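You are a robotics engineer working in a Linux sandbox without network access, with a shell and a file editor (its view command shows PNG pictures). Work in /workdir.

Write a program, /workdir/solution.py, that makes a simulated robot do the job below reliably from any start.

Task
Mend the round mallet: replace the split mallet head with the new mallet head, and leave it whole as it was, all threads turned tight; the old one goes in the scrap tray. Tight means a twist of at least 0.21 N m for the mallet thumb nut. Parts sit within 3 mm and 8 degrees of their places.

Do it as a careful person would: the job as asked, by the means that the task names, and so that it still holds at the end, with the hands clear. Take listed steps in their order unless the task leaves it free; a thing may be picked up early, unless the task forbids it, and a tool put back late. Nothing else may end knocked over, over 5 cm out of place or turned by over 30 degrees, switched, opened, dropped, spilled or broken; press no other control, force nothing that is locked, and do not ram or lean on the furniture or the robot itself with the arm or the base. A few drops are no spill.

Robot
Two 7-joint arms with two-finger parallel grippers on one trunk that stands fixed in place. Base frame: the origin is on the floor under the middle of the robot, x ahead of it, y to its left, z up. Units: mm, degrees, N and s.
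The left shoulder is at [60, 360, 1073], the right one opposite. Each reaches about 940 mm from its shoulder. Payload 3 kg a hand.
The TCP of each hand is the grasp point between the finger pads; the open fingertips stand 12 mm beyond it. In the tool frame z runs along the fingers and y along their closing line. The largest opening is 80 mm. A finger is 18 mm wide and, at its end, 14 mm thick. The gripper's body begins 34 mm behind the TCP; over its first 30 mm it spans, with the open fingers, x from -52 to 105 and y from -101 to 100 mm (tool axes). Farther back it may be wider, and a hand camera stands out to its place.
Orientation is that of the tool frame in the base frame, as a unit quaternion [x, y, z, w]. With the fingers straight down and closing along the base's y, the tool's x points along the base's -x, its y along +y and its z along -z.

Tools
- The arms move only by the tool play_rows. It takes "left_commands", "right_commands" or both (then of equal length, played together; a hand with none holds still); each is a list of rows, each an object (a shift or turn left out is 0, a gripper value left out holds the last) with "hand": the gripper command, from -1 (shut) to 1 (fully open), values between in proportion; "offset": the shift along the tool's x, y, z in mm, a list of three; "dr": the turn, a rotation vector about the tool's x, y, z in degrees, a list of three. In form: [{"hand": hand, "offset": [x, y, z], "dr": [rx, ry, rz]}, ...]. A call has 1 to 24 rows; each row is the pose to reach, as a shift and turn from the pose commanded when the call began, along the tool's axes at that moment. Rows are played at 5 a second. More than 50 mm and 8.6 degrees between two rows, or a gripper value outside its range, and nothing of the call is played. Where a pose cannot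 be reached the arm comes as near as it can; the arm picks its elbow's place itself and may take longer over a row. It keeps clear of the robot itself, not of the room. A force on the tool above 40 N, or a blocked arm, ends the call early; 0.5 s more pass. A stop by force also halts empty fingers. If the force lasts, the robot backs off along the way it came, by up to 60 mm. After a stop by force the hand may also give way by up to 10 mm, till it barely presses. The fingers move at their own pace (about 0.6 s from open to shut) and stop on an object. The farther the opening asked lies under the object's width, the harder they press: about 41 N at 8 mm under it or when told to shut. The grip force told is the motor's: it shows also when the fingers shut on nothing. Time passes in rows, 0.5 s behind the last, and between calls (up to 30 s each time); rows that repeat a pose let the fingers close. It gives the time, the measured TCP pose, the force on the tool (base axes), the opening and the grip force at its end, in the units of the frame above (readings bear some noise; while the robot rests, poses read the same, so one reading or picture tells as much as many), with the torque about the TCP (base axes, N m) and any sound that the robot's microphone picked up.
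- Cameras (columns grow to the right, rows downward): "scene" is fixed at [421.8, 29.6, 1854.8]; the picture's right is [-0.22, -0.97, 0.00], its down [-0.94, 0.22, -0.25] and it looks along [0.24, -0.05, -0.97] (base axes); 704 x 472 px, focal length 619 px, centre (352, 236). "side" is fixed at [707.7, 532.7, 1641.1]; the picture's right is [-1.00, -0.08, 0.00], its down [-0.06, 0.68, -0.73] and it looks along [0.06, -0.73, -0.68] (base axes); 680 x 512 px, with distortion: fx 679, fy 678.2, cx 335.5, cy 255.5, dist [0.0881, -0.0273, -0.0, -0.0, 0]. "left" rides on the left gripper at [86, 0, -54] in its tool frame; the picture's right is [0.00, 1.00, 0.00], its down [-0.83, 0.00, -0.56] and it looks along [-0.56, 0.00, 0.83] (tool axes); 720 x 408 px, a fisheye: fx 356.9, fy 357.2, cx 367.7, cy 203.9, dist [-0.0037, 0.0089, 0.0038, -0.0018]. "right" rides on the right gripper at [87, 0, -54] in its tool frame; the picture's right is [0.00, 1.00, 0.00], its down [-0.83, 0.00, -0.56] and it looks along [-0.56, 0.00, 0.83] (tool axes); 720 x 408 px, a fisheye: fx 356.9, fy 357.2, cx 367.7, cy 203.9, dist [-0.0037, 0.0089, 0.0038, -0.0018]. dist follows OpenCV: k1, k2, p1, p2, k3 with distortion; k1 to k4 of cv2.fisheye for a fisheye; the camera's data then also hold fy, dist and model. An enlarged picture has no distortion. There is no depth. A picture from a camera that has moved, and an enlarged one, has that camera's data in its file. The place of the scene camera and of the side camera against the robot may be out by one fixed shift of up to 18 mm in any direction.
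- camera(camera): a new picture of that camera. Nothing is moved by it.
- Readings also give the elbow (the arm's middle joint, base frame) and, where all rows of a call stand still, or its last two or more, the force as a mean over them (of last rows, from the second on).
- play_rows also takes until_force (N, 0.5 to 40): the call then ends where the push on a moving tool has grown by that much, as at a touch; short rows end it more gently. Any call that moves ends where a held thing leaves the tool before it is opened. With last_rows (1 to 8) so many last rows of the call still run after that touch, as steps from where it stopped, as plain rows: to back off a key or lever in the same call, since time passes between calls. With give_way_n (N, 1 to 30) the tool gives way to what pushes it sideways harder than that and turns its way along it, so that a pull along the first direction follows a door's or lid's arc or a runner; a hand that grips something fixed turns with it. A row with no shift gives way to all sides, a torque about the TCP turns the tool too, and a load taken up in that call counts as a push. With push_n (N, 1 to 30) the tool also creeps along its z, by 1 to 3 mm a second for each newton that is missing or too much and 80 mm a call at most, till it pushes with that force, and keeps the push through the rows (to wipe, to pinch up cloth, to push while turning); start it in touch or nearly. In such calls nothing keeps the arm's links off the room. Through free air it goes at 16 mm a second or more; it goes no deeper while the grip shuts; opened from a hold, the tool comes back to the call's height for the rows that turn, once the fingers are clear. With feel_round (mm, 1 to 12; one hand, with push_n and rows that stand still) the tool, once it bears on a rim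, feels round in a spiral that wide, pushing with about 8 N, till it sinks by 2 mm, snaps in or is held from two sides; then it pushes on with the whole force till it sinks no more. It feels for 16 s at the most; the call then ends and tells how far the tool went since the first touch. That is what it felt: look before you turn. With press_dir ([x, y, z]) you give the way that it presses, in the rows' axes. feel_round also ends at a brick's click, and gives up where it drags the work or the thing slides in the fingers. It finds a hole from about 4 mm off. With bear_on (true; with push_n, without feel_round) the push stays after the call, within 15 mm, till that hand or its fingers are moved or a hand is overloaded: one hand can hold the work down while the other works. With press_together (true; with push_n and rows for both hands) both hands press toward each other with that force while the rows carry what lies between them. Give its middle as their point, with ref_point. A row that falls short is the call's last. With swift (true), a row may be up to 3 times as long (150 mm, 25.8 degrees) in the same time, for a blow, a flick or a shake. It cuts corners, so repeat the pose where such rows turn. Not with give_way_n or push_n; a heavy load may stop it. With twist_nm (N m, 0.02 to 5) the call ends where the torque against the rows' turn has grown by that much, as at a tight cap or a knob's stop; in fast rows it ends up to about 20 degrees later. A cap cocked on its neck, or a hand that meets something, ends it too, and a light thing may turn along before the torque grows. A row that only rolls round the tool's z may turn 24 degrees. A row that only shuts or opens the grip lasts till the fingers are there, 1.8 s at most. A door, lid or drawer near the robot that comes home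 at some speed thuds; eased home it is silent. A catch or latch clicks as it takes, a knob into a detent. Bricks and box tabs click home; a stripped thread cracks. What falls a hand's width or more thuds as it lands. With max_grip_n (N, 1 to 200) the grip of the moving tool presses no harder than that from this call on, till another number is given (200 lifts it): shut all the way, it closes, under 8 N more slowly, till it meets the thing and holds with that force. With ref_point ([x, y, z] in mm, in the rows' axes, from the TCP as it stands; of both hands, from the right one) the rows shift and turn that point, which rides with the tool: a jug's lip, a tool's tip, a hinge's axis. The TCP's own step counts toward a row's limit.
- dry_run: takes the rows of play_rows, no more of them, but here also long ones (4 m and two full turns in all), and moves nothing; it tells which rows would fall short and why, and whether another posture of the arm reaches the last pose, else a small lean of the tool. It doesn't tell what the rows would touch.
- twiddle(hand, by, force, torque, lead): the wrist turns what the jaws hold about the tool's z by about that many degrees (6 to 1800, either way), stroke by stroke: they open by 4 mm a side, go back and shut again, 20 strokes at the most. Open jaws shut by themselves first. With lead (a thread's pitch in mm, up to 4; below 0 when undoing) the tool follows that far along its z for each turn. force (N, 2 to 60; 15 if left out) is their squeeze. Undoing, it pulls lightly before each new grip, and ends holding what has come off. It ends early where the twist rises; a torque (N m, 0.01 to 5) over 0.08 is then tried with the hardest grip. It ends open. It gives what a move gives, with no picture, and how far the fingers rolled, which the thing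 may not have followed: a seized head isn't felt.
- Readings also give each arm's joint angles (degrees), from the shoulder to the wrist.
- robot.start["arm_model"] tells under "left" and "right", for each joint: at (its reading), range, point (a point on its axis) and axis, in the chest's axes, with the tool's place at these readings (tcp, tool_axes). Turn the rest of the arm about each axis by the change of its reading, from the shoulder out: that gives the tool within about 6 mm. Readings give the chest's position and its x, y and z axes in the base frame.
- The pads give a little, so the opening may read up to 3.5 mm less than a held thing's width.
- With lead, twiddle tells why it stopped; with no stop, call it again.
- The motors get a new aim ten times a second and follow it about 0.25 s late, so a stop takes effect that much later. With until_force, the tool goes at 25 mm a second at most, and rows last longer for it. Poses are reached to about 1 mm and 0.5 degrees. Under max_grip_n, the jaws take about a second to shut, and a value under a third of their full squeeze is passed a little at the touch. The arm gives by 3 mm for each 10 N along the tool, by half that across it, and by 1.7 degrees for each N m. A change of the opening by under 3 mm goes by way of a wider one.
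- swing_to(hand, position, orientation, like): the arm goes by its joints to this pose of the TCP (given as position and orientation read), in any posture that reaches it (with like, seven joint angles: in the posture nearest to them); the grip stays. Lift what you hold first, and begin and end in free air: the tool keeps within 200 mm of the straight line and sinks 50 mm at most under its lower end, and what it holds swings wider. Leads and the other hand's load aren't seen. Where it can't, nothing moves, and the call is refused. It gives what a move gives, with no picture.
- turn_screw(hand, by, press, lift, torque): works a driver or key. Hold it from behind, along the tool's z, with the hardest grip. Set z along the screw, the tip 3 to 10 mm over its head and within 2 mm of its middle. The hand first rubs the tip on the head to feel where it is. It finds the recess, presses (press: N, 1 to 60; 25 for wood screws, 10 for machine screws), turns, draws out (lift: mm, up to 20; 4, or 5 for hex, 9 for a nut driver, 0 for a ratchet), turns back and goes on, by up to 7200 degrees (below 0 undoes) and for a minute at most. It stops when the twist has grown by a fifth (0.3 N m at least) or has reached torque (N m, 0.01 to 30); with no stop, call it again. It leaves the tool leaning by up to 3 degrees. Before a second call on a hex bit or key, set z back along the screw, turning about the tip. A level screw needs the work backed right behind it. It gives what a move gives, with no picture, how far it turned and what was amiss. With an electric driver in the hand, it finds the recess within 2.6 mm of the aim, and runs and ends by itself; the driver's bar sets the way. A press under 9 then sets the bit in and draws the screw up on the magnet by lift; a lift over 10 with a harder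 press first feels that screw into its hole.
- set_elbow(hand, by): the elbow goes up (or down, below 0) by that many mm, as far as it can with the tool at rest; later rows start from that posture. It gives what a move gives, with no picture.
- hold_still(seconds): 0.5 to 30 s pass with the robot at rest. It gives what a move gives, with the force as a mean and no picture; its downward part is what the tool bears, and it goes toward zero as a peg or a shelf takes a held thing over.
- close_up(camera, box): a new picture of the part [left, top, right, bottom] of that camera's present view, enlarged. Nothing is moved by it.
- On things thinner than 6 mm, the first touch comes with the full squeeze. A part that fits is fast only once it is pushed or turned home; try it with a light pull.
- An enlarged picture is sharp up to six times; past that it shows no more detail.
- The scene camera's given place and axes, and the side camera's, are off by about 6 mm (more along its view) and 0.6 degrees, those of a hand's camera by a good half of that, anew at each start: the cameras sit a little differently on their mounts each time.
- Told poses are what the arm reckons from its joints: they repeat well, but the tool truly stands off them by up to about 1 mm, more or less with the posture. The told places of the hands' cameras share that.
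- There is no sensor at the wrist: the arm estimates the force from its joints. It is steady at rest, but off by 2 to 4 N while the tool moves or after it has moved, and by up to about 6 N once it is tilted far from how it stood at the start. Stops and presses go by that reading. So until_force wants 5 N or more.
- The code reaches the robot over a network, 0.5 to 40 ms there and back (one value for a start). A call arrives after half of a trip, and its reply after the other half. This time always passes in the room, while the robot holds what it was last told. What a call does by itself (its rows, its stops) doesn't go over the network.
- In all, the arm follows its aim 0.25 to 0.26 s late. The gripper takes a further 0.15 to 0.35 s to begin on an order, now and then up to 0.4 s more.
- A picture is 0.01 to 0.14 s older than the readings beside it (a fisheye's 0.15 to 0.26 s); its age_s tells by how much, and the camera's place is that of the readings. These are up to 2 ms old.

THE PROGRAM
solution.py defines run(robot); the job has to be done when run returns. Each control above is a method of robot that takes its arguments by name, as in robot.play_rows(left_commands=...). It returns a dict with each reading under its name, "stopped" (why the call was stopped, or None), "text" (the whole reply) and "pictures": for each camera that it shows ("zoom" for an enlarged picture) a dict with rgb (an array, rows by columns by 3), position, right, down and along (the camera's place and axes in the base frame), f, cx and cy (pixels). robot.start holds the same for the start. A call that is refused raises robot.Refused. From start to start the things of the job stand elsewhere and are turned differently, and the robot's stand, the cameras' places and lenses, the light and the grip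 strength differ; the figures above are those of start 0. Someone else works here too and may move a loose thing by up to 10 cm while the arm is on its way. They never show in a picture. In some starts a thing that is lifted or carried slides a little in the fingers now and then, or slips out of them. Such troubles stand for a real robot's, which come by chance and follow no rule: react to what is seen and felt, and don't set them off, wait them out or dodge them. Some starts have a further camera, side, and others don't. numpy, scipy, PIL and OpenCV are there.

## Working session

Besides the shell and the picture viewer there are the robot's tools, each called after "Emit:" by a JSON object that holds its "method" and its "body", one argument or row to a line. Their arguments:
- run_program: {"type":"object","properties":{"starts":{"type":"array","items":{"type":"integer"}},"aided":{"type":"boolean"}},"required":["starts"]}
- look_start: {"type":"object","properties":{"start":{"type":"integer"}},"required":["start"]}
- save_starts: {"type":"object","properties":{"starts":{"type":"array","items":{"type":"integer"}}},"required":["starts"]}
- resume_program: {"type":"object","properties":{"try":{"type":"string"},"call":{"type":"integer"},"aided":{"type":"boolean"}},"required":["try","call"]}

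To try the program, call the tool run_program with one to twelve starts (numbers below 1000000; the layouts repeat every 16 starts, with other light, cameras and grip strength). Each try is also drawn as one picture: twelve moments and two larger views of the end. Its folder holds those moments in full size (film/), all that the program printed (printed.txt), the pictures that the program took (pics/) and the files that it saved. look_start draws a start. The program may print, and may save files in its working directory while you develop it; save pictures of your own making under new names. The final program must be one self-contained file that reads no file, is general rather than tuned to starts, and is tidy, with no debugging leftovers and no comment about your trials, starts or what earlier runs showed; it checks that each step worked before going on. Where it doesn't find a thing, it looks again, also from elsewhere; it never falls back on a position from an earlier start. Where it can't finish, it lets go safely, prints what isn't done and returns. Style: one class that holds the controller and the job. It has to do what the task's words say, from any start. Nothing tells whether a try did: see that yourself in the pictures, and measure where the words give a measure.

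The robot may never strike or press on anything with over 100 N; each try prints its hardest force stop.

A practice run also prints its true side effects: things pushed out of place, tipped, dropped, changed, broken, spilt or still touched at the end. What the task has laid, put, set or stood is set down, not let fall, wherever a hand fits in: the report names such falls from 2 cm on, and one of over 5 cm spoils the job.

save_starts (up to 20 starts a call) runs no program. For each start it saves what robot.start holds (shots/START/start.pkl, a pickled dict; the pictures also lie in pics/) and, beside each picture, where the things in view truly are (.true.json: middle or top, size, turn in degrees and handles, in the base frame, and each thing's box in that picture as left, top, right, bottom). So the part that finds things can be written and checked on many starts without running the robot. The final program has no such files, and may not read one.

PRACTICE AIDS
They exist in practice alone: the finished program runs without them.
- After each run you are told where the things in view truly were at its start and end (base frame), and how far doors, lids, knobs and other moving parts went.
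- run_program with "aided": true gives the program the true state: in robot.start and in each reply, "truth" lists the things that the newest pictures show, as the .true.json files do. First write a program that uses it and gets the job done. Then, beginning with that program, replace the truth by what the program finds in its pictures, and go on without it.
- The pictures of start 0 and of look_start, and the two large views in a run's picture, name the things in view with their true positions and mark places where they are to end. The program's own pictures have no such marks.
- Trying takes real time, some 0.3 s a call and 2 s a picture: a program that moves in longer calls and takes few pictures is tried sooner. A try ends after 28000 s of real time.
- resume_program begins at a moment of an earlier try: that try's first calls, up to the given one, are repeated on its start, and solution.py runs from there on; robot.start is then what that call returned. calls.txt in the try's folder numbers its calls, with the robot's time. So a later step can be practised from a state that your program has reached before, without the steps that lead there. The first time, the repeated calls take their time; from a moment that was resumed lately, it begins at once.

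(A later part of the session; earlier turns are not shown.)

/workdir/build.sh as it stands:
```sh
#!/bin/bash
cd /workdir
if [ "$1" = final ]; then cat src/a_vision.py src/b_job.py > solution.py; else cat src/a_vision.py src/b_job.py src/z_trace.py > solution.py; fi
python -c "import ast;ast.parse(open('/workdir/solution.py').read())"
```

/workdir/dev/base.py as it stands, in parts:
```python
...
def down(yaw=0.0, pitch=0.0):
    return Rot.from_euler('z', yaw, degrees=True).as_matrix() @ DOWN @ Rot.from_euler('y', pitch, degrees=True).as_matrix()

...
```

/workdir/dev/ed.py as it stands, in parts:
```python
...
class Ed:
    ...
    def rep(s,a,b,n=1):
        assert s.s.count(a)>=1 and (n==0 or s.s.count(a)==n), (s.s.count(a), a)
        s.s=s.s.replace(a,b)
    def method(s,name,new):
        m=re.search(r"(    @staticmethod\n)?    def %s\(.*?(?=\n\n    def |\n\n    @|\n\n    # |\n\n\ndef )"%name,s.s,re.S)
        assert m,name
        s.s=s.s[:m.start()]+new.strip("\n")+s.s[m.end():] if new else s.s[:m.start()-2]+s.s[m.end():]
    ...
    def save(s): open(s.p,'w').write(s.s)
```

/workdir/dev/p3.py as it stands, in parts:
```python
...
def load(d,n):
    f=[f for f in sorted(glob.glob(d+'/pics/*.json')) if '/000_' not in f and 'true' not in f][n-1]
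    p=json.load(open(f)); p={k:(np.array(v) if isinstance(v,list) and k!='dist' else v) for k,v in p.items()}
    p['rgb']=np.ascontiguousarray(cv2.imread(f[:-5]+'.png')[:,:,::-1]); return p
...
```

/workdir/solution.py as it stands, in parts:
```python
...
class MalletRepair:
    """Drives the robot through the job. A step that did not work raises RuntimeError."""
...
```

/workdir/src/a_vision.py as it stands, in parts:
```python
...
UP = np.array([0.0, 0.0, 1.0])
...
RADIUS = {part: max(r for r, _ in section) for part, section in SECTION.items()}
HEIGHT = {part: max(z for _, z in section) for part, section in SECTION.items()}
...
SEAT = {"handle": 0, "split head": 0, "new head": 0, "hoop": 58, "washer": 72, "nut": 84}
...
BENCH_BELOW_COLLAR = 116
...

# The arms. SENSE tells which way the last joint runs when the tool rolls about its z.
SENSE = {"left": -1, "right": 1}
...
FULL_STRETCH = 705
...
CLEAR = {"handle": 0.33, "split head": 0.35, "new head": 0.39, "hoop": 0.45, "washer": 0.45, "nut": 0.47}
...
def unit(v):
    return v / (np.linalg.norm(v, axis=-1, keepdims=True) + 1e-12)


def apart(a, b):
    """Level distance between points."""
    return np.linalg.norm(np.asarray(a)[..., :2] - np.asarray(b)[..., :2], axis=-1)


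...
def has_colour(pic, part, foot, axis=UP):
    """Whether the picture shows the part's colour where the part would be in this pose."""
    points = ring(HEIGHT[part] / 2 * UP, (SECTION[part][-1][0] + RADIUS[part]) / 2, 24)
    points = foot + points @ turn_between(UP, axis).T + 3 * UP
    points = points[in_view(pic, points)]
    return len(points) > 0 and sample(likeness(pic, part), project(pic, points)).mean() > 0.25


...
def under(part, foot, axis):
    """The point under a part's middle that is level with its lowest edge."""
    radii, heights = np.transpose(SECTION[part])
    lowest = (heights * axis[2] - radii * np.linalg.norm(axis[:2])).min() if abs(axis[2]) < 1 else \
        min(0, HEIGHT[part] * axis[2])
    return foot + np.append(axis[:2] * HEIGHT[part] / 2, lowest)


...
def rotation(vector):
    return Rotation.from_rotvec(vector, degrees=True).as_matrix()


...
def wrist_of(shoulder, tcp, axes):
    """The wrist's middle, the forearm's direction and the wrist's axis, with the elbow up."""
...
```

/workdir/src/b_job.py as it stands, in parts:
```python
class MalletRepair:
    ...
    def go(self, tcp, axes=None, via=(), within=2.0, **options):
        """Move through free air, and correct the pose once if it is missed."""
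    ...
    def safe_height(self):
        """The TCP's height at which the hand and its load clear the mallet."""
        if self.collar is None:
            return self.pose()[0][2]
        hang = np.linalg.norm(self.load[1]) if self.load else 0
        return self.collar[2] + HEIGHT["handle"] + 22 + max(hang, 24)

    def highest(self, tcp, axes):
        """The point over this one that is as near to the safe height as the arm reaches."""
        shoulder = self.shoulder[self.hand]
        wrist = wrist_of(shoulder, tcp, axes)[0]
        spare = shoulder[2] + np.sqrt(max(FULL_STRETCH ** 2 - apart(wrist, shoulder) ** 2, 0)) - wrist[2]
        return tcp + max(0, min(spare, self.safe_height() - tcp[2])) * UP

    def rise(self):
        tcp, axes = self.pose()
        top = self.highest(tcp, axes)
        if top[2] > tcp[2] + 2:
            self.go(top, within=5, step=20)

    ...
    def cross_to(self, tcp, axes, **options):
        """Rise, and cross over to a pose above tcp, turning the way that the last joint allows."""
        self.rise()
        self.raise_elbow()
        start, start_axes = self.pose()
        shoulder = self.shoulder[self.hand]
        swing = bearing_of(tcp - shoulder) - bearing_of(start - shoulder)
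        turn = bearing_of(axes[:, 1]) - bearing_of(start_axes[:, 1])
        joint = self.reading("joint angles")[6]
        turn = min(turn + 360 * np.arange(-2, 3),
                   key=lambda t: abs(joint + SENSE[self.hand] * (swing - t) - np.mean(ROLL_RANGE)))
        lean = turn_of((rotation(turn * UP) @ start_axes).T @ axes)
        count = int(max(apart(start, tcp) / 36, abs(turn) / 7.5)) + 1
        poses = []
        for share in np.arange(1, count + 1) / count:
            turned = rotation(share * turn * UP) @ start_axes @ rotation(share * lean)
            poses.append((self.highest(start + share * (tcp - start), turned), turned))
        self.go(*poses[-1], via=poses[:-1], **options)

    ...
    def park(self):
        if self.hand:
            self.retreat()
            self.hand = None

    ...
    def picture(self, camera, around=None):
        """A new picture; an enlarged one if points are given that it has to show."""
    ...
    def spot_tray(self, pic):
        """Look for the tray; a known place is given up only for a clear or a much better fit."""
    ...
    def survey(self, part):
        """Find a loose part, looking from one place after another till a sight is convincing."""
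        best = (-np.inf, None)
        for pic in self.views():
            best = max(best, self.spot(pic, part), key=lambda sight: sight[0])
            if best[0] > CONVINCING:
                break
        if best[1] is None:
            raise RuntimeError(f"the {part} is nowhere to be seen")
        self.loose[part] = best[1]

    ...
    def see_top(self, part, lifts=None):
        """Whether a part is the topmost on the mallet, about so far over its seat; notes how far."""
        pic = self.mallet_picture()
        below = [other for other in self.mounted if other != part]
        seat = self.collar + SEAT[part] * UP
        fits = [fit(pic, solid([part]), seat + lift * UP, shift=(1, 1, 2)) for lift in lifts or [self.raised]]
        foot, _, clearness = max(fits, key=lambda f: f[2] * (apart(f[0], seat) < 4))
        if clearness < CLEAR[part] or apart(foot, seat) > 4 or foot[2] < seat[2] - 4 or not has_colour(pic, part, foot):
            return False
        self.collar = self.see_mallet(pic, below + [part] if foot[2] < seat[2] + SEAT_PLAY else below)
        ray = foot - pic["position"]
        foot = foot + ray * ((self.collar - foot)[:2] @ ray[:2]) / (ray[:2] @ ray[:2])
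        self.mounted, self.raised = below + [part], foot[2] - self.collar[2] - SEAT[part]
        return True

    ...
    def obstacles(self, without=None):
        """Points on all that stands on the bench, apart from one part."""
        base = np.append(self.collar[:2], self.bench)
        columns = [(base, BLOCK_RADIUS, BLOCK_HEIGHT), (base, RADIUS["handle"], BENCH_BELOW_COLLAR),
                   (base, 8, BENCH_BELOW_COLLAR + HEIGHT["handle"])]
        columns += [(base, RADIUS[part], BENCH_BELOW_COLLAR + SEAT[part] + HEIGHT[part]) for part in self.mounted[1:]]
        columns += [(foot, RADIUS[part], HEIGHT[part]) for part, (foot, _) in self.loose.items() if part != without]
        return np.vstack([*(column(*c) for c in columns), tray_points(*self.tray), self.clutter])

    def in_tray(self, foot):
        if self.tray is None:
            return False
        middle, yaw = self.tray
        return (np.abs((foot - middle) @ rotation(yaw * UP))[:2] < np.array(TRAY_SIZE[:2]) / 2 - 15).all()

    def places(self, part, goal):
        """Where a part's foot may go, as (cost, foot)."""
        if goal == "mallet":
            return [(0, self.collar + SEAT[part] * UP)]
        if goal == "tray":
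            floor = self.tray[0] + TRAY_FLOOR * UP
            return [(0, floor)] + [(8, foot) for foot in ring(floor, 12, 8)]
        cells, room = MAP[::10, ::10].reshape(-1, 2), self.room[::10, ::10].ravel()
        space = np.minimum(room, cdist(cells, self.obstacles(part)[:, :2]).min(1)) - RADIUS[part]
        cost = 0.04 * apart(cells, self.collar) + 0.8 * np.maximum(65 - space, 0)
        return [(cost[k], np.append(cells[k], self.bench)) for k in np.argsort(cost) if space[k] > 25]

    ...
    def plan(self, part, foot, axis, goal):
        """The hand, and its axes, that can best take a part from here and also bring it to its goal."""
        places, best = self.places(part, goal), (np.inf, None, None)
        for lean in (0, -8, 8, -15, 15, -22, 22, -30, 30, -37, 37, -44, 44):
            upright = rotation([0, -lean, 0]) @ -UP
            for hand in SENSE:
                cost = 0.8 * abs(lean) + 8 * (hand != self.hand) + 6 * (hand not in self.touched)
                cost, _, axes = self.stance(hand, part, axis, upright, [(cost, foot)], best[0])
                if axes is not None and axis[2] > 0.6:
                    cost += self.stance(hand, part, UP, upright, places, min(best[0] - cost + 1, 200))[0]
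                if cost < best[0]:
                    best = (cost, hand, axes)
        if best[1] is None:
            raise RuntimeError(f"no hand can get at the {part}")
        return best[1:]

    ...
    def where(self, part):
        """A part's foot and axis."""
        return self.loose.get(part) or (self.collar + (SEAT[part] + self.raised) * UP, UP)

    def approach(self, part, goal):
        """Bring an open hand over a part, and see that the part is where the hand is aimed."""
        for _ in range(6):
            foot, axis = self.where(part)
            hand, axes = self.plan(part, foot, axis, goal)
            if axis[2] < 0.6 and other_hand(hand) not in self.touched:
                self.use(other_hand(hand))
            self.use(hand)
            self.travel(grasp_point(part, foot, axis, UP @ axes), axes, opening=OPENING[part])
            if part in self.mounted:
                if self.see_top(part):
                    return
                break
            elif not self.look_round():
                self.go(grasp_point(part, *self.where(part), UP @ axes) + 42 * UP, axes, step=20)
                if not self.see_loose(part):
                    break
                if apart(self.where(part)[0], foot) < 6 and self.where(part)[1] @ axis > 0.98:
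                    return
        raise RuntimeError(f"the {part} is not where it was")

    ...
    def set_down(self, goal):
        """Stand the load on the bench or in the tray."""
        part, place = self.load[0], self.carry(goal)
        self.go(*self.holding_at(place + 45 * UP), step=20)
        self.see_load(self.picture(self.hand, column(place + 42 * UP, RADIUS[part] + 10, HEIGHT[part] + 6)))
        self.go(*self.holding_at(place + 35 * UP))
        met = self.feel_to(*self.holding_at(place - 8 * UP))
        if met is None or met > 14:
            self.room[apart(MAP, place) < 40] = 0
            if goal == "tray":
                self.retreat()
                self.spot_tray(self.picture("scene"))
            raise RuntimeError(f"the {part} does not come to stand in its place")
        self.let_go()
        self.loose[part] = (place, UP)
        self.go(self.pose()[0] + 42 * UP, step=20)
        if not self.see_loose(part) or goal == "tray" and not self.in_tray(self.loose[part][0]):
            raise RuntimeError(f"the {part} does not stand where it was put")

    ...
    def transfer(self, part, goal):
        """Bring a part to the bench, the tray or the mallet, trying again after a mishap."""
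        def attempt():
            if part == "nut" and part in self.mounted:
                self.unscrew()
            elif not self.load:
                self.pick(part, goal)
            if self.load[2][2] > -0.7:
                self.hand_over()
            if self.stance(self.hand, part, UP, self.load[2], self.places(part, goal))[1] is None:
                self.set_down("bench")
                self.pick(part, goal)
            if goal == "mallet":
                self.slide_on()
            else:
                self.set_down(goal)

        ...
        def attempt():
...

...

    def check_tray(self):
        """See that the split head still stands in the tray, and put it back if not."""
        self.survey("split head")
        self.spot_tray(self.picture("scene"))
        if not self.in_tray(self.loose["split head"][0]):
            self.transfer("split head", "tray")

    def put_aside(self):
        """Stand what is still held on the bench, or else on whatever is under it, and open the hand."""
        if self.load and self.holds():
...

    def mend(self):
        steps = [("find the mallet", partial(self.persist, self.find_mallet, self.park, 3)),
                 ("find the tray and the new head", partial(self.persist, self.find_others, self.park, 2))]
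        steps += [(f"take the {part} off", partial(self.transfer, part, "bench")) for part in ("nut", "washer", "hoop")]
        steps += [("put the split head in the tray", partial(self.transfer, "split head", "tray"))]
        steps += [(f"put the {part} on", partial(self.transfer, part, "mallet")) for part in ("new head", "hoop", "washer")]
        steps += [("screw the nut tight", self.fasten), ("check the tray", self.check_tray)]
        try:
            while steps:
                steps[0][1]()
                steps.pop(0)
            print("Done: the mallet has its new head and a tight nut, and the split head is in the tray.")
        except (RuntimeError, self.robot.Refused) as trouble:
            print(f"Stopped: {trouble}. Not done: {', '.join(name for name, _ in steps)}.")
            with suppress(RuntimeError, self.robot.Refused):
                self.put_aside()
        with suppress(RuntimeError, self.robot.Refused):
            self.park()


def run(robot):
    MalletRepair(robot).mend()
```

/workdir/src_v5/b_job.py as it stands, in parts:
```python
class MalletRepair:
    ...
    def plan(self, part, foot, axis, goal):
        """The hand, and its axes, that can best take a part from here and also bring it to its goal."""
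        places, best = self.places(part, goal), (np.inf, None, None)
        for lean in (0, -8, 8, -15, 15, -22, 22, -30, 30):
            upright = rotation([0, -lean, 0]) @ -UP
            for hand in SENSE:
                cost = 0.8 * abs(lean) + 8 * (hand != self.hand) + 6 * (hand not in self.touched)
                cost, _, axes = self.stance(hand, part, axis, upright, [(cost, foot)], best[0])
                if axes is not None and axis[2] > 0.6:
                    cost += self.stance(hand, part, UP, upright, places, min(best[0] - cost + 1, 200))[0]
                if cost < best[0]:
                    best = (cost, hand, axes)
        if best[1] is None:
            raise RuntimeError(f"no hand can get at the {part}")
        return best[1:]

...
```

```bash
cd /workdir && cat > /tmp/e2.py <<'EOF'
import sys; sys.path.insert(0,'dev')
from ed import Ed
a=Ed('src/a_vision.py')
a.rep('''# The arms. SENSE''','''# The leans of the tool that are tried where a hand cannot come straight down.
LEANS = (0, -8, 8, -15, 15, -22, 22, -30, 30, -37, 37, -44, 44)

# The arms. SENSE''')
a.save()
b=Ed('src/b_job.py')
b.rep("for lean in (0, -8, 8, -15, 15, -22, 22, -30, 30, -37, 37, -44, 44):","for lean in LEANS:")
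b.rep('''"""The hand, and its axes, that can best take a part from here and also bring it to its goal."""''',
      '''"""The hand, and its axes, that can best take a part from here and bring it to its goal, if any."""''')
b.rep('''        if best[1] is None:
            raise RuntimeError(f"no hand can get at the {part}")
        return best[1:]''','''        return best[1:]''')
b.rep('''            hand, axes = self.plan(part, foot, axis, goal)
''','''            hand, axes = self.plan(part, foot, axis, goal)
            if hand is None:
                raise RuntimeError(f"no hand can get at the {part}")
''')
b.rep('''    def places(self, part, goal):''','''    def is_scrapped(self, part):
        return part in self.loose and self.in_tray(under(part, *self.loose[part]))

    def places(self, part, goal):''')
b.rep('''goal == "tray" and not self.in_tray(self.loose[part][0]):''','''goal == "tray" and not self.is_scrapped(part):''')
b.rep('''        def attempt():
            if part == "nut" and part in self.mounted:''','''        def attempt():
            if goal == "tray" and self.is_scrapped(part) and not self.plan(part, *self.where(part), goal)[0]:
                return
            if part == "nut" and part in self.mounted:''')
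b.rep("if self.load[2][2] > -0.7:","if self.load[2][2] > -0.6:")
b.method('check_tray','''
    def check_tray(self):
        """See that the split head is still in the tray, and put it back if not."""
        self.lost = "split head"
        self.survey("split head")
        self.spot_tray(self.picture("scene"))
        if not self.is_scrapped("split head"):
            self.transfer("split head", "tray")
''')
b.rep('''        if clearness < CLEAR[part] or apart(foot, seat) > 4 or foot[2] < seat[2] - 4 or not has_colour(pic, part, foot):
            return False''','''        on_handle = apart(foot, seat) < 4 and foot[2] > seat[2] - 4
        if clearness < CLEAR[part] or not on_handle or not has_colour(pic, part, foot):
            return False''')
b.rep('''        columns += [(base, RADIUS[part], BENCH_BELOW_COLLAR + SEAT[part] + HEIGHT[part]) for part in self.mounted[1:]]
''','''        columns += [(base, RADIUS[part], BENCH_BELOW_COLLAR + SEAT[part] + HEIGHT[part])
                    for part in self.mounted[1:]]
''')
b.method('mend','''
    def mend(self):
        steps = [("find the mallet", partial(self.persist, self.find_mallet, self.park, 3)),
                 ("find the tray and the new head", partial(self.persist, self.find_others, self.park, 2))]
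        for part in ("nut", "washer", "hoop"):
            steps.append((f"take the {part} off", partial(self.transfer, part, "bench")))
        steps.append(("put the split head in the tray", partial(self.transfer, "split head", "tray")))
        for part in ("new head", "hoop", "washer"):
            steps.append((f"put the {part} on", partial(self.transfer, part, "mallet")))
        steps += [("screw the nut tight", self.fasten), ("check the tray", self.check_tray)]
        try:
            while steps:
                steps[0][1]()
                steps.pop(0)
            print("Done: the mallet has its new head and a tight nut, and the split head is in the tray.")
        except Exception as trouble:
            print(f"Stopped: {trouble}. Not done: {', '.join(name for name, _ in steps)}.")
            with suppress(RuntimeError, self.robot.Refused):
                self.put_aside()
        with suppress(RuntimeError, self.robot.Refused):
            self.park()
''')
b.save()
EOF
python /tmp/e2.py; ./build.sh final; awk 'length>118{print FILENAME": "FNR": "length}' solution.py; python -m pyflakes solution.py 2>&1 | head; sed -i 's/h,axes=j.plan(part,foot,axis,\(.*\)); lean=/h,axes=j.plan(part,foot,axis,\1); lean=-1 if h is None else /' dev/p4.py
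```

```text
python3.13: No module named pyflakes
```

```bash
cd /workdir && cat > src/y_lean.py <<'EOF'

# ---- development: use the largest leans wherever they are possible
_pl = MalletRepair.plan; _LEANS = LEANS
def _pl2(self, *a):
    global LEANS
    LEANS = (44, -44); r = _pl(self, *a)
    if r[0] is None: LEANS = (37, -37); r = _pl(self, *a)
    LEANS = _LEANS
    return r if r[0] else _pl(self, *a)
MalletRepair.plan = _pl2
EOF
./build.sh; cat src/y_lean.py >> solution.py
```

```text
(no output)
```

Emit:
{"method": "run_program", "body": {
  "starts": [124,125,126],
  "aided": true
}}

```text
start 124: the program ran to its end; ended at 407 s after 237 calls; force stops 0; side effects: none; picture: runs/029_start124/film.png
truly, at the start (base frame, mm): new mallet head middle [795.0, 133.0, 886.0], turned 76.0 degrees; brass hoop middle [565.0, -30.0, 1031.0], turned -90.0 degrees; crown washer middle [565.0, -30.0, 1044.0], turned -90.0 degrees; mallet thumb nut middle [565.0, -30.0, 1057.0], turned -90.0 degrees; split mallet head middle [565.0, -30.0, 1002.0], turned -90.0 degrees; mallet scrap top [753.0, -43.0, 854.0], turned -152.0 degrees; mallet handle middle [565.0, -30.0, 961.0], turned -90.0 degrees; large carving blank middle [980.0, 170.0, 1470.0], turned 111.0 degrees; broad carving blank middle [980.0, 310.0, 1460.0], turned 104.0 degrees
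truly, at the end (base frame, mm): new mallet head middle [565.0, -30.0, 1002.0], turned 10.0 degrees; brass hoop middle [576.0, 365.0, 857.0], turned 20.0 degrees; crown washer middle [601.0, 114.0, 856.0], turned -81.0 degrees; mallet thumb nut middle [625.0, -161.0, 857.0], turned -155.0 degrees; split mallet head middle [758.0, -45.0, 890.0], turned -128.0 degrees; mallet scrap top [753.0, -43.0, 854.0], turned -153.0 degrees
Trying again: stopped in row 2 (right hand): the held thing left the tool; the commanded pose is now the measured one.
Trying again: stopped in row 8 (left hand): the held thing left the tool; the commanded pose is now the measured one.
Trying again: the mallet does not look as it should.
Trying again: the mallet does not look as it should.
Trying again: the mallet does not look as it should.
Trying again: the mallet does not look as it should.
Stopped: the mallet does not look as it should. Not done: put the hoop on, put the washer on, screw the nut tight, check the tray.

start 125: the program ran to its end; ended at 425 s after 264 calls; force stops 0; side effects: none; picture: runs/029_start125/film.png
truly, at the start (base frame, mm): new mallet head middle [761.0, -72.0, 886.0], turned 163.0 degrees; brass hoop middle [615.0, -80.0, 1031.0], turned -90.0 degrees; crown washer middle [615.0, -80.0, 1044.0], turned -90.0 degrees; mallet thumb nut middle [615.0, -80.0, 1057.0], turned -90.0 degrees; split mallet head middle [615.0, -80.0, 1002.0], turned -90.0 degrees; mallet scrap top [830.0, -203.0, 854.0], turned -90.0 degrees; mallet handle middle [615.0, -80.0, 961.0], turned -90.0 degrees
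truly, at the end (base frame, mm): new mallet head middle [761.0, -72.0, 886.0], turned 163.0 degrees; brass hoop middle [626.0, 290.0, 857.0], turned 39.0 degrees; crown washer middle [651.0, 65.0, 856.0], turned -65.0 degrees; mallet thumb nut middle [651.0, -211.0, 857.0], turned -127.0 degrees; split mallet head middle [836.0, -206.0, 890.0], turned 151.0 degrees; mallet scrap top [830.0, -203.0, 854.0], turned -90.0 degrees
Trying again: the split head does not stand where it was put.
Trying again: the split head is not where it was.
Trying again: no hand can get at the split head.
Trying again: no hand can get at the split head.
Trying again: no hand can get at the split head.
Stopped: no hand can get at the split head. Not done: put the split head in the tray, put the new head on, put the hoop on, put the washer on, screw the nut tight, check the tray.

start 126: the program ran to its end; ended at 192 s after 96 calls; force stops 3, the hardest at 60 N; side effects: none; picture: runs/029_start126/film.png
truly, at the start (base frame, mm): new mallet head middle [626.0, -2.0, 886.0], turned 23.0 degrees; brass hoop middle [615.0, 120.0, 1031.0], turned -90.0 degrees; crown washer middle [615.0, 120.0, 1044.0], turned -90.0 degrees; mallet thumb nut middle [615.0, 120.0, 1057.0], turned -90.0 degrees; split mallet head middle [615.0, 120.0, 1002.0], turned -90.0 degrees; mallet scrap top [830.0, -3.0, 854.0], turned -90.0 degrees; mallet handle middle [615.0, 120.0, 961.0], turned -90.0 degrees
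truly, at the end (base frame, mm): new mallet head middle [626.0, -2.0, 886.0], turned 23.0 degrees; brass hoop middle [616.0, 120.0, 1031.0], turned -89.0 degrees; crown washer middle [725.0, 240.0, 856.0], turned 59.0 degrees; mallet thumb nut middle [625.0, 264.0, 857.0], turned 117.0 degrees; split mallet head middle [616.0, 120.0, 1002.0], turned -89.0 degrees; mallet scrap top [830.0, -3.0, 854.0], turned -90.0 degrees
Trying again: stopped in row 6 (left hand): the force on the tool passed its limit at 40 N (the readings are from after the stop); the commanded pose is now the measured one.
Trying again: the arm does not reach its pose.
Trying again: the arm does not reach its pose.
Trying again: the arm does not reach its pose.
Trying again: stopped in row 2 (left hand): the force on the tool passed its limit at 55 N (the readings are from after the stop); the commanded pose is now the measured one.
Stopped: stopped in row 3 (left hand): the force on the tool passed its limit at 60 N (the readings are from after the stop); the commanded pose is now the measured one. Not done: take the washer off, take the hoop off, put the split head in the tray, put the new head on, put the hoop on, put the washer on, screw the nut tight, check the tray.
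```

```bash
cd /workdir && grep -n "plan\|!!\|limit" runs/029_start126/trace.txt | cut -c1-250 | head -30; echo; grep -n "< plan\|!! see\|!! slide" runs/029_start124/trace.txt | cut -c1-200 | head -20; grep -n -B6 "!! slide_on" runs/029_start124/trace.txt | cut -c1-200 | head -16; echo; grep -n -B9 "!! set_down" runs/029_start125/trace.txt | cut -c1-220 | head -30
```

```text
120: 134.4    > plan washer [ 614.8  120.  1038. ] [0. 0. 1.] bench
121: 134.4    < plan (left,yaw-83/lean44.0) cpu2.5
139: 155.2      play l 21  [ 638.4  147.2 1073.9] F [0.9 0.3 0.4] Tz 0.16 w 40.8 g 42.7 q [ 21  48  12  47 -27 127 -26] ['stopped in row 6 (left hand): the force on the tool passed its limit at 40 N (the readings are from after the stop); the command
140: 155.2     !! carry RuntimeError('stopped in row 6 (left hand): the force on the tool passed its limit at 40 N (the readings are from after the stop); the commanded pose is now the measured one')
141: 155.2    !! set_down RuntimeError('stopped in row 6 (left hand): the force on the tool passed its limit at 40 N (the readings are from after the stop); the commanded pose is now the measured one')
145: 158.8     !! carry RuntimeError('the arm does not reach its pose')
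146: 158.8    !! set_down RuntimeError('the arm does not reach its pose')
150: 162.0     !! carry RuntimeError('the arm does not reach its pose')
151: 162.0    !! set_down RuntimeError('the arm does not reach its pose')
155: 165.0     !! carry RuntimeError('the arm does not reach its pose')
156: 165.0    !! set_down RuntimeError('the arm does not reach its pose')
160: 167.3      play l 14  [ 645.7  167.2 1051.2] F [3.5 3.4 9.6] Tz 0.09 w 40.8 g 42.8 q [ 17  62  10  23 -10 138  -7] ['stopped in row 2 (left hand): the force on the tool passed its limit at 55 N (the readings are from after the stop); the command
161: 167.3     !! carry RuntimeError('stopped in row 2 (left hand): the force on the tool passed its limit at 55 N (the readings are from after the stop); the commanded pose is now the measured one')
162: 167.3    !! set_down RuntimeError('stopped in row 2 (left hand): the force on the tool passed its limit at 55 N (the readings are from after the stop); the commanded pose is now the measured one')
166: 169.9      play l 14  [ 650.   174.6 1046.5] F [ 0.3  1.1 -2.9] Tz 0.23 w 40.8 g 43.3 q [ 13  61  11  26  -4 136   2] ['stopped in row 3 (left hand): the force on the tool passed its limit at 60 N (the readings are from after the stop); the comm
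167: 169.9     !! carry RuntimeError('stopped in row 3 (left hand): the force on the tool passed its limit at 60 N (the readings are from after the stop); the commanded pose is now the measured one')
168: 169.9    !! set_down RuntimeError('stopped in row 3 (left hand): the force on the tool passed its limit at 60 N (the readings are from after the stop); the commanded pose is now the measured one')
169: 169.9   !! transfer RuntimeError('stopped in row 3 (left hand): the force on the tool passed its limit at 60 N (the readings are from after the stop); the commanded pose is now the measured one')

126: 132.7    < plan (right,yaw123/lean44.0) cpu3.7
161: 165.8    < plan (right,yaw93/lean44.0) cpu2.5
199: 189.2    < plan (right,yaw93/lean44.0) cpu2.4
251: 222.5    < plan (right,yaw138/lean44.0)
286: 253.7    < plan (left,yaw-47/lean44.0)
363: 317.1    < plan (left,yaw-92/lean44.0)
378: 334.0    !! slide_on RuntimeError('stopped in row 8 (left hand): the held thing left the tool; the commanded pose is now the measured one')
415: 349.6    < plan (left,yaw-32/lean44.0)
462: 372.3    !! slide_on RuntimeError('the mallet does not look as it should')
470: 375.2    !! slide_on RuntimeError('the mallet does not look as it should')
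478: 378.1    !! slide_on RuntimeError('the mallet does not look as it should')
486: 381.0    !! slide_on RuntimeError('the mallet does not look as it should')
494: 383.8    !! slide_on RuntimeError('the mallet does not look as it should')
372- 330.2      play l 9 {'until_force': 7} [575.6 338.9 866.4] F [-2.3 -1.4 -2.4] Tz -0.04 w 75.0 g 0.0 q [ -2  22  16 125 -58  62 -36] 
373- 332.0     play l 1  [575.7 338.9 866.3] F [-2.1 -1.7 -2.5] Tz -0.03 w 55.8 g 35.4 q [ -2  22  16 125 -58  62 -36] 
374- 332.0   > slide_on
375- 332.0    > carry mallet
376- 334.0      play l 14  [575.5 340.  979.8] F [-1.8 -3.3 -1.7] Tz -0.03 w 0.0 g 24.7 q [ -2   9  18 126 -50  69 -48] ['stopped in row 8 (left hand): the held thing left the tool; the commanded pose
377- 334.0     !! carry RuntimeError('stopped in row 8 (left hand): the held thing left the tool; the commanded pose is now the measured one')
378: 334.0    !! slide_on RuntimeError('stopped in row 8 (left hand): the held thing left the tool; the commanded pose is now the measured one')
--
456- 364.1    > carry mallet
457- 370.4       set_elbow [ 31  29  25  78 -48 101 -55]
458- 371.4    < carry [ 565.   -31.3 1023.6]
459- 372.3    pic#57 call 204 left zoom [(newhea,[565,-30],966),(brahoo,[566,-31],1089),(crowas,[601,114],850),(malnut,[625,-161],850),(splhea,[758,-45],854),(malhan,[565,-30],858)]
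460- 372.3    fit#57 1 [ 566.3  -30.6 1089.3] d [1.  0.3 0.2] tilt [-0.5 -0.9] e0.76
461- 372.3    fit#57 2 [565.  -31.3 965.6] d [0. 0. 0.] e0.00
462: 372.3    !! slide_on RuntimeError('the mallet does not look as it should')
--

229- 222.0    fit#34 1 [ 839.3 -204.8  898.1] d [ 4.2  0.3 -0.9] tilt [-0.8  0.6] e0.55
230- 223.0    > feel_to [ 831.9 -206.4  921.6] yaw10/lean43.5
231- 227.0      play r 19 {'until_force': 7} [ 832.4 -206.3  929.6] F [0.3 1.2 0.9] Tz 0.12 w 43.0 g 41.0 q [ 12  41   1  98  15  -3 -14] 
232- 227.0    < feel_to 7.99
233- 228.1     play r 1  [ 832.3 -206.4  929.5] F [0.2 1.5 0.8] Tz 0.09 w 74.9 g 0.1 q [ 12  41   1  98  15  -3 -14] 
234- 229.4    > look_at right split head [ 835.  -205.   853.6]
235- 229.4     pic#35 call 123 right zoom [(newhea,[761,-72],850),(brahoo,[626,290],850),(crowas,[651,65],850),(malnut,[651,-211],850),(splhea,[836,-206],854),(malhan,[615,-80],858)]
236- 229.4     fit#35 1 [ 836.1 -204.7  854. ] d [1.1 0.3 0.4] e0.46
237- 229.4    < look_at (0.46,None)
238: 229.4    !! set_down RuntimeError('the split head does not stand where it was put')
```

View /workdir/runs/029_start126/film.png

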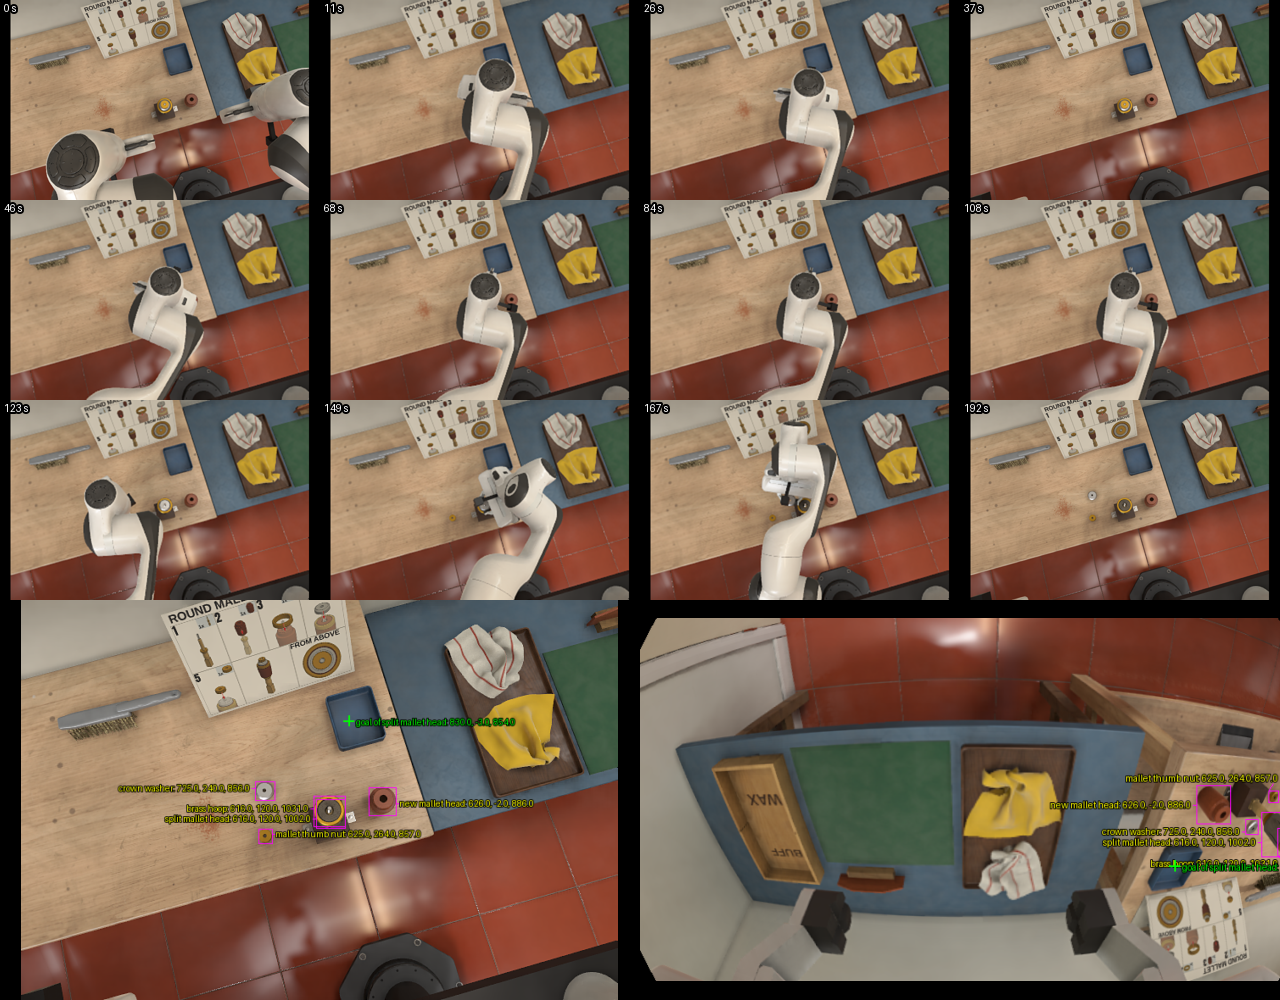

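```bash
cd /workdir && sed -n '238,$p' runs/029_start125/trace.txt | grep "> look_at\|< look_at\|> survey\|wide\|!! pick\|< plan" | cut -c1-130 | sed 's/^ *[0-9.]* *//' | paste -sd' ' | sed 's/> survey/\n> survey/g; s/look_at//g; s/split head//g; s/cpu[0-9.]*//g; s/  */ /g' | cut -c1-1500 | head -3
```

```text
> survey pic#37 call 129 scene wide > scene [ 840. -205. 849.6] < (0.52,([ 838.2 -205.9 853.6],[0. 0. 1.])) > scene [592.5 -50. 849.6] < (0.26,None) > scene [585. -85. 849.6] < (0.31,([633.1 -95. 882.4],[-1. -0. -0.1])) < plan (right,yaw11/lean44.0) < plan (right,yaw11/lean44.0) pic#41 call 136 right wide > right [ 838.2 -205.9 853.6] < (0.48,None) !! pick RuntimeError('the is not where it was') 
> survey pic#44 call 144 scene wide > scene [ 840. -205. 849.6] < (0.52,([ 838.2 -206. 853.6],[0. 0. 1.])) > scene [592.5 -50. 849.6] < (0.26,None) > scene [587.5 -97.5 849.6] < (0.38,([636.9 -95.1 882.7],[-1. -0. -0.1])) pic#48 call 150 left wide > left [ 835. -207.5 849.6] < (0.48,([ 838.1 -205.3 853.6],[0. 0. 1.])) > left [1077.5 387.5 849.6] < (0.63,([1127.9 400.2 885.7],[-1. -0.2 -0.1])) > left [587.5 -90. 849.6] < (0.25,None) > left [ 867.5 -222.5 849.6] < (0.33,([ 882.1 -187.3 886. ],[-0.7 -0.7 -0.1])) < plan (None,None) < plan (None,None) < plan (None,None) !! pick RuntimeError('no hand can get at the ') 
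```

```bash
cd /workdir && cat > /tmp/e3.py <<'EOF'
import sys; sys.path.insert(0,'dev')
from ed import Ed
a=Ed('src/a_vision.py')
a.rep("-30, 30, -37, 37, -44, 44)","-30, 30)")
a.save()
b=Ed('src/b_job.py')
b.rep('''    def rise(self):''','''    def passage(self, tcp, axes):
        """The point at the safe height that is as nearly over this one as the arm reaches."""
        shoulder, tcp = self.shoulder[self.hand], np.append(tcp[:2], max(tcp[2], self.safe_height()))
        wrist = wrist_of(shoulder, tcp, axes)[0]
        reach = np.sqrt(FULL_STRETCH ** 2 - (wrist[2] - shoulder[2]) ** 2)
        return tcp + max(0, apart(wrist, shoulder) - reach) * unit((shoulder - wrist) * [1, 1, 0])

    def rise(self):''')
b.rep('''        for share in np.arange(1, count + 1) / count:
            turned = rotation(share * turn * UP) @ start_axes @ rotation(share * lean)
            poses.append((self.highest(start + share * (tcp - start), turned), turned))
        self.go(*poses[-1], via=poses[:-1], **options)''','''        for share in np.arange(1, count) / count:
            turned = rotation(share * turn * UP) @ start_axes @ rotation(share * lean)
            poses.append((self.passage(start + share * (tcp - start), turned), turned))
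        self.go(self.highest(tcp, axes), axes, via=poses, **options)''')
b.save()
EOF
python /tmp/e3.py; sed -i 's/LEANS = (44, -44)/LEANS = (30, -30)/; s/LEANS = (37, -37)/LEANS = (22, -22)/' src/y_lean.py; ./build.sh; cat src/y_lean.py >> solution.py
```

```text
(no output)
```

Emit:
{"method": "run_program", "body": {
  "starts": [124,125,126,129],
  "aided": true
}}

```text
start 124: the program ran to its end; ended at 476 s after 262 calls; force stops 0; side effects: none; picture: runs/030_start124/film.png
truly, at the start (base frame, mm): new mallet head middle [795.0, 133.0, 886.0], turned 76.0 degrees; brass hoop middle [565.0, -30.0, 1031.0], turned -90.0 degrees; crown washer middle [565.0, -30.0, 1044.0], turned -90.0 degrees; mallet thumb nut middle [565.0, -30.0, 1057.0], turned -90.0 degrees; split mallet head middle [565.0, -30.0, 1002.0], turned -90.0 degrees; mallet scrap top [753.0, -43.0, 854.0], turned -152.0 degrees; mallet handle middle [565.0, -30.0, 961.0], turned -90.0 degrees; large carving blank middle [980.0, 170.0, 1470.0], turned 111.0 degrees; broad carving blank middle [980.0, 310.0, 1460.0], turned 104.0 degrees
truly, at the end (base frame, mm): new mallet head middle [565.0, -30.0, 1002.0], turned 38.0 degrees; brass hoop middle [565.0, -30.0, 1031.0], turned -72.0 degrees; crown washer middle [564.0, -29.0, 1044.0], turned -135.0 degrees; mallet thumb nut middle [565.0, -30.0, 1057.0], turned -177.0 degrees; split mallet head middle [756.0, -38.0, 890.0], turned -82.0 degrees; mallet scrap top [753.0, -43.0, 854.0], turned -153.0 degrees
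Done: the mallet has its new head and a tight nut, and the split head is in the tray.

start 125: the program ran to its end; ended at 524 s after 315 calls; force stops 0; side effects: none; picture: runs/030_start125/film.png
truly, at the start (base frame, mm): new mallet head middle [761.0, -72.0, 886.0], turned 163.0 degrees; brass hoop middle [615.0, -80.0, 1031.0], turned -90.0 degrees; crown washer middle [615.0, -80.0, 1044.0], turned -90.0 degrees; mallet thumb nut middle [615.0, -80.0, 1057.0], turned -90.0 degrees; split mallet head middle [615.0, -80.0, 1002.0], turned -90.0 degrees; mallet scrap top [830.0, -203.0, 854.0], turned -90.0 degrees; mallet handle middle [615.0, -80.0, 961.0], turned -90.0 degrees
truly, at the end (base frame, mm): new mallet head middle [860.0, -61.0, 886.0], turned 164.0 degrees; brass hoop middle [626.0, 290.0, 857.0], turned 41.0 degrees; crown washer middle [627.0, 64.0, 856.0], turned -78.0 degrees; mallet thumb nut middle [651.0, -211.0, 857.0], turned -127.0 degrees; split mallet head middle [836.0, -207.0, 890.0], turned -178.0 degrees; mallet scrap top [830.0, -203.0, 854.0], turned -90.0 degrees
Trying again: the new head is not where it was.
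Trying again: the new head is not where it was.
Trying again: the new head is not where it was.
Trying again: the new head is not where it was.
Trying again: no hand can get at the new head.
Stopped: the arm does not reach its pose. Not done: put the new head on, put the hoop on, put the washer on, screw the nut tight, check the tray.

start 126: the program ran to its end; ended at 506 s after 281 calls; force stops 0; side effects: none; picture: runs/030_start126/film.png
truly, at the start (base frame, mm): new mallet head middle [626.0, -2.0, 886.0], turned 23.0 degrees; brass hoop middle [615.0, 120.0, 1031.0], turned -90.0 degrees; crown washer middle [615.0, 120.0, 1044.0], turned -90.0 degrees; mallet thumb nut middle [615.0, 120.0, 1057.0], turned -90.0 degrees; split mallet head middle [615.0, 120.0, 1002.0], turned -90.0 degrees; mallet scrap top [830.0, -3.0, 854.0], turned -90.0 degrees; mallet handle middle [615.0, 120.0, 961.0], turned -90.0 degrees
truly, at the end (base frame, mm): new mallet head middle [615.0, 120.0, 1002.0], turned 44.0 degrees; brass hoop middle [615.0, 120.0, 1031.0], turned 148.0 degrees; crown washer middle [616.0, 120.0, 1044.0], turned 21.0 degrees; mallet thumb nut middle [615.0, 120.0, 1057.0], turned -20.0 degrees; split mallet head middle [832.0, -5.0, 890.0], turned -135.0 degrees; mallet scrap top [830.0, -3.0, 854.0], turned -90.0 degrees
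Trying again: the washer is not where it was.
Done: the mallet has its new head and a tight nut, and the split head is in the tray.

start 129: the program ran to its end; ended at 528 s after 287 calls; force stops 0; side effects: none; picture: runs/030_start129/film.png
truly, at the start (base frame, mm): new mallet head middle [732.0, 90.0, 886.0], turned 161.0 degrees; brass hoop middle [665.0, -80.0, 1031.0], turned -90.0 degrees; crown washer middle [665.0, -80.0, 1044.0], turned -90.0 degrees; mallet thumb nut middle [665.0, -80.0, 1057.0], turned -90.0 degrees; split mallet head middle [665.0, -80.0, 1002.0], turned -90.0 degrees; mallet scrap top [867.0, -65.0, 854.0], turned 91.0 degrees; mallet handle middle [665.0, -80.0, 961.0], turned -90.0 degrees
truly, at the end (base frame, mm): new mallet head middle [665.0, -80.0, 1002.0], turned -136.0 degrees; brass hoop middle [664.0, -79.0, 1031.0], turned -151.0 degrees; crown washer middle [665.0, -79.0, 1044.0], turned -144.0 degrees; mallet thumb nut middle [665.0, -80.0, 1057.0], turned 26.0 degrees; split mallet head middle [860.0, -73.0, 890.0], turned -79.0 degrees; mallet scrap top [867.0, -65.0, 854.0], turned 91.0 degrees
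Trying again: stopped in row 8 (left hand): the held thing left the tool; the commanded pose is now the measured one.
Done: the mallet has its new head and a tight nut, and the split head is in the tray.
```

```bash
cd /workdir && sed -n '/> transfer new head/,$p' runs/030_start125/trace.txt | grep -v "tilt \[" | cut -c1-170 | sed 's/\[(newhea/(newhea/; s/,(brahoo.*//' | head -90
```

```text
 218.4  > transfer new head mallet
 218.4   > pick new head mallet
 218.4    > plan new head [761.4 -66.8 849.7] [0. 0. 1.] mallet
 218.4    < plan (left,yaw-76/lean30.0)
 224.6    > calibrate
 224.6       set_elbow [-12 -31  -9 122  -5  89 -20]
 230.2     pic#43 call 134 left zoom (newhea,[761,-72],850)
 230.2     fit#43 1 [618.2 -81.3 967.7] d [ 4.3 -1.8  2. ] e0.54
 230.2     fit#43 1 [618.2 -81.4 967.7] d [-4.7 -1.8  2. ] e0.54
 230.2     fit#43 1 [618.2 -81.3 967.7] d [-0.3 -9.6  2. ] e0.54
 230.2     fit#43 1 [618.2 -81.3 967.8] d [ 8.7 -9.6  2.1] e0.54
 230.2     fit#43 1 [618.2 -81.3 967.8] d [13.2 -1.8  2.1] e0.54
 230.2     fit#43 1 [618.2 -81.4 967.7] d [8.8 6.  2. ] e0.54
 230.2     fit#43 1 [618.2 -81.4 967.7] d [-0.2  6.   2. ] e0.54
 230.2     fit#43 1 [618.2 -81.4 967.6] d [-13.7  -1.9   1.9] e0.54
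 230.2     fit#43 1 [629.2 -69.5 960.3] d [-0.3  1.  -5.4] e0.21
 230.2     fit#43 1 [618.2 -81.3 967.8] d [ -4.8 -17.4   2.1] e0.54
 230.2     fit#43 1 [618.2 -81.3 967.8] d [  4.2 -19.8   2.1] e0.54
 230.2     fit#43 1 [618.2 -81.3 967.8] d [ 13.2 -17.4   2.1] e0.54
 230.2     fit#43 1 [597.7 -68.  964.2] d [-0.6  2.5 -1.5] e0.21
 230.2     fit#43 1 [618.2 -81.3 967.8] d [22.2 -1.8  2.1] e0.54
 230.2     fit#43 1 [586.2 -83.2 961.8] d [-12.2   5.3  -3.9] e0.20
 230.2     fit#43 1 [618.2 -81.3 967.7] d [13.3 13.8  2. ] e0.54
 230.2     fit#43 1 [618.2 -81.4 967.6] d [ 4.3 16.1  1.9] e0.54
 230.2     fit#43 1 [618.3 -81.4 967.6] d [-4.7 13.7  1.9] e0.53
 230.2     fit#43 1 [618.3 -81.4 967.6] d [-11.3   7.1   1.9] e0.54
 234.8     pic#44 call 137 left zoom (newhea,[761,-72],850)
 234.8     fit#44 1 [611.5 -78.1 966.1] d [-2.4  1.5  0.4] e0.60
 234.8     fit#44 1 [611.6 -78.1 966.2] d [-11.4   1.4   0.5] e0.60
 234.8     fit#44 1 [611.5 -78.1 966.2] d [-6.9 -6.3  0.5] e0.60
 234.8     fit#44 1 [611.4 -78.  966. ] d [ 2.  -6.3  0.3] e0.60
 234.8     fit#44 1 [611.5 -78.  966.1] d [6.5 1.5 0.4] e0.60
 234.8     fit#44 1 [611.6 -78.1 966.2] d [2.1 9.2 0.5] e0.60
 234.8     fit#44 1 [611.6 -78.1 966.2] d [-6.9  9.2  0.5] e0.60
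 234.8     fit#44 1 [611.6 -78.1 966.3] d [-20.4   1.4   0.6] e0.60
 234.8     fit#44 1 [627.2 -70.9 964.5] d [-2.3 -0.4 -1.2] e0.19
 234.8     fit#44 1 [611.5 -78.  966.1] d [-11.5 -14.1   0.4] e0.60
 234.8     fit#44 1 [611.4 -78.  966. ] d [ -2.5 -16.5   0.3] e0.60
 234.8     fit#44 1 [611.4 -78.  965.9] d [  6.4 -14.    0.2] e0.60
 234.8     fit#44 1 [611.4 -77.9 965.9] d [13.  -7.4  0.2] e0.60
 234.8     fit#44 1 [611.4 -78.  965.9] d [15.4  1.6  0.2] e0.60
 234.8     fit#44 1 [600.8 -90.1 968.6] d [ 2.4 -1.6  2.9] e0.24
 234.8     fit#44 1 [609.3 -95.6 960.3] d [ 4.3 -0.5 -5.4] e0.24
 234.8     fit#44 1 [ 619.8 -102.7  966.3] d [ 5.8 -5.2  0.6] e0.23
 234.8     fit#44 1 [611.6 -78.1 966.3] d [-11.4  17.    0.6] e0.60
 234.8     fit#44 1 [611.6 -78.1 966.3] d [-17.9  10.4   0.6] e0.60
 237.7     > feel_to [ 611.1  -84.4 1060.4] yaw142/lean0.1
 241.1       play l 22 {'until_force': 7} [ 611.6  -84.4 1077.3] F [-1.1 -1.2  3.4] Tz 0.18 w 0.0 g 31.7 q [   5   39   50   74  -29   80 -165] 
 241.1     < feel_to 16.93
 242.2      set_elbow [  22   32   24   71  -13   80 -173]
 248.1    > look_round
 248.1     pic#45 call 143 left wide 
 248.1    < look_round False
 251.3    > look_at left new head [761.4 -66.8 849.7]
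 251.3     pic#46 call 145 left zoom (newhea,[829,-65],850)
 251.3     fit#46 1 [758.3 -77.7 851.4] d [ -3.1 -10.9   1.7] e0.17
 251.3    < look_at (0.17,None)
 251.3    !! pick RuntimeError('the new head is not where it was')
 251.3   > recover new head
 252.2     play l 1  [762.5 -66.4 966.1] F [-1.5 -2.6  1.9] Tz 0.38 w 74.9 g 0.0 q [ 20  48  13  69  18  45 -61] 
 263.7    > see_top new head range(0, 103, 5)
 263.7     pic#47 call 150 right zoom (newhea,[860,-61],850)
 263.7     fit#47 1 [614.1 -80.3 964.6] d [-0.8 -0.7 -1.3] e0.09
 263.7     fit#47 1 [616.  -78.9 971.8] d [1.2 0.7 0.9] e0.09
 263.7     fit#47 1 [615.  -79.6 976.3] d [0.2 0.  0.4] e0.08
 263.7     fit#47 1 [614.9 -78.9 982. ] d [0.1 0.7 1.1] e0.08
 263.7     fit#47 1 [614.3 -79.8 986.9] d [-0.6 -0.2  1. ] e0.08
 263.7     fit#47 1 [615.3 -80.  990.2] d [ 0.5 -0.4 -0.7] e0.07
 263.7     fit#47 1 [615.  -79.6 995.8] d [ 0.1  0.1 -0.1] e0.07
 263.7     fit#47 1 [ 615.7  -80.1 1003.1] d [ 0.9 -0.5  2.2] e0.08
 263.7     fit#47 1 [ 615.9  -79.9 1005.7] d [ 1.1 -0.3 -0.2] e0.09
 263.7     fit#47 1 [ 615.6  -79.6 1014. ] d [0.8 0.  3.1] e0.08
 263.7     fit#47 1 [ 615.1  -79.5 1017.6] d [0.3 0.1 1.7] e0.08
 263.7     fit#47 1 [ 614.6  -78.7 1024.2] d [-0.3  1.   3.3] e0.09
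 263.7     fit#47 1 [ 614.3  -78.6 1026.6] d [-0.6  1.   0.7] e0.08
 263.7     fit#47 1 [ 615.3  -78.3 1035.2] d [0.5 1.3 4.3] e0.12
 263.7     fit#47 1 [ 614.9  -79.  1035. ] d [ 0.   0.6 -0.9] e0.08
 263.7     fit#47 1 [ 615.   -79.  1046.1] d [0.2 0.6 5.2] e0.08
 263.7     fit#47 1 [ 614.4  -79.3 1049.9] d [-0.4  0.4  4. ] e0.10
 263.7     fit#47 1 [ 614.2  -79.4 1050.1] d [-0.6  0.3 -0.8] e0.11
 263.7     fit#47 1 [ 616.1  -79.5 1063.9] d [1.2 0.2 8. ] e0.14
 263.7     fit#47 1 [ 616.5  -79.4 1062.6] d [1.6 0.2 1.7] e0.13
 263.7     fit#47 1 [ 615.1  -80.2 1065.4] d [ 0.2 -0.5 -0.5] e0.10
 263.7    < see_top False cpu1.7
 263.7       raised 0.00 collar [614.8 -79.7 965.9]
 263.7    > survey new head
 268.9     pic#48 call 152 scene wide 
 268.9     > look_at scene new head [860.  -60.  849.9]
 268.9      pic#49 call 153 scene zoom (newhea,[860,-61],850)
 268.9     < look_at (0.60,([861.4 -59.9 849.9],[0. 0. 1.])) cpu1.0
```

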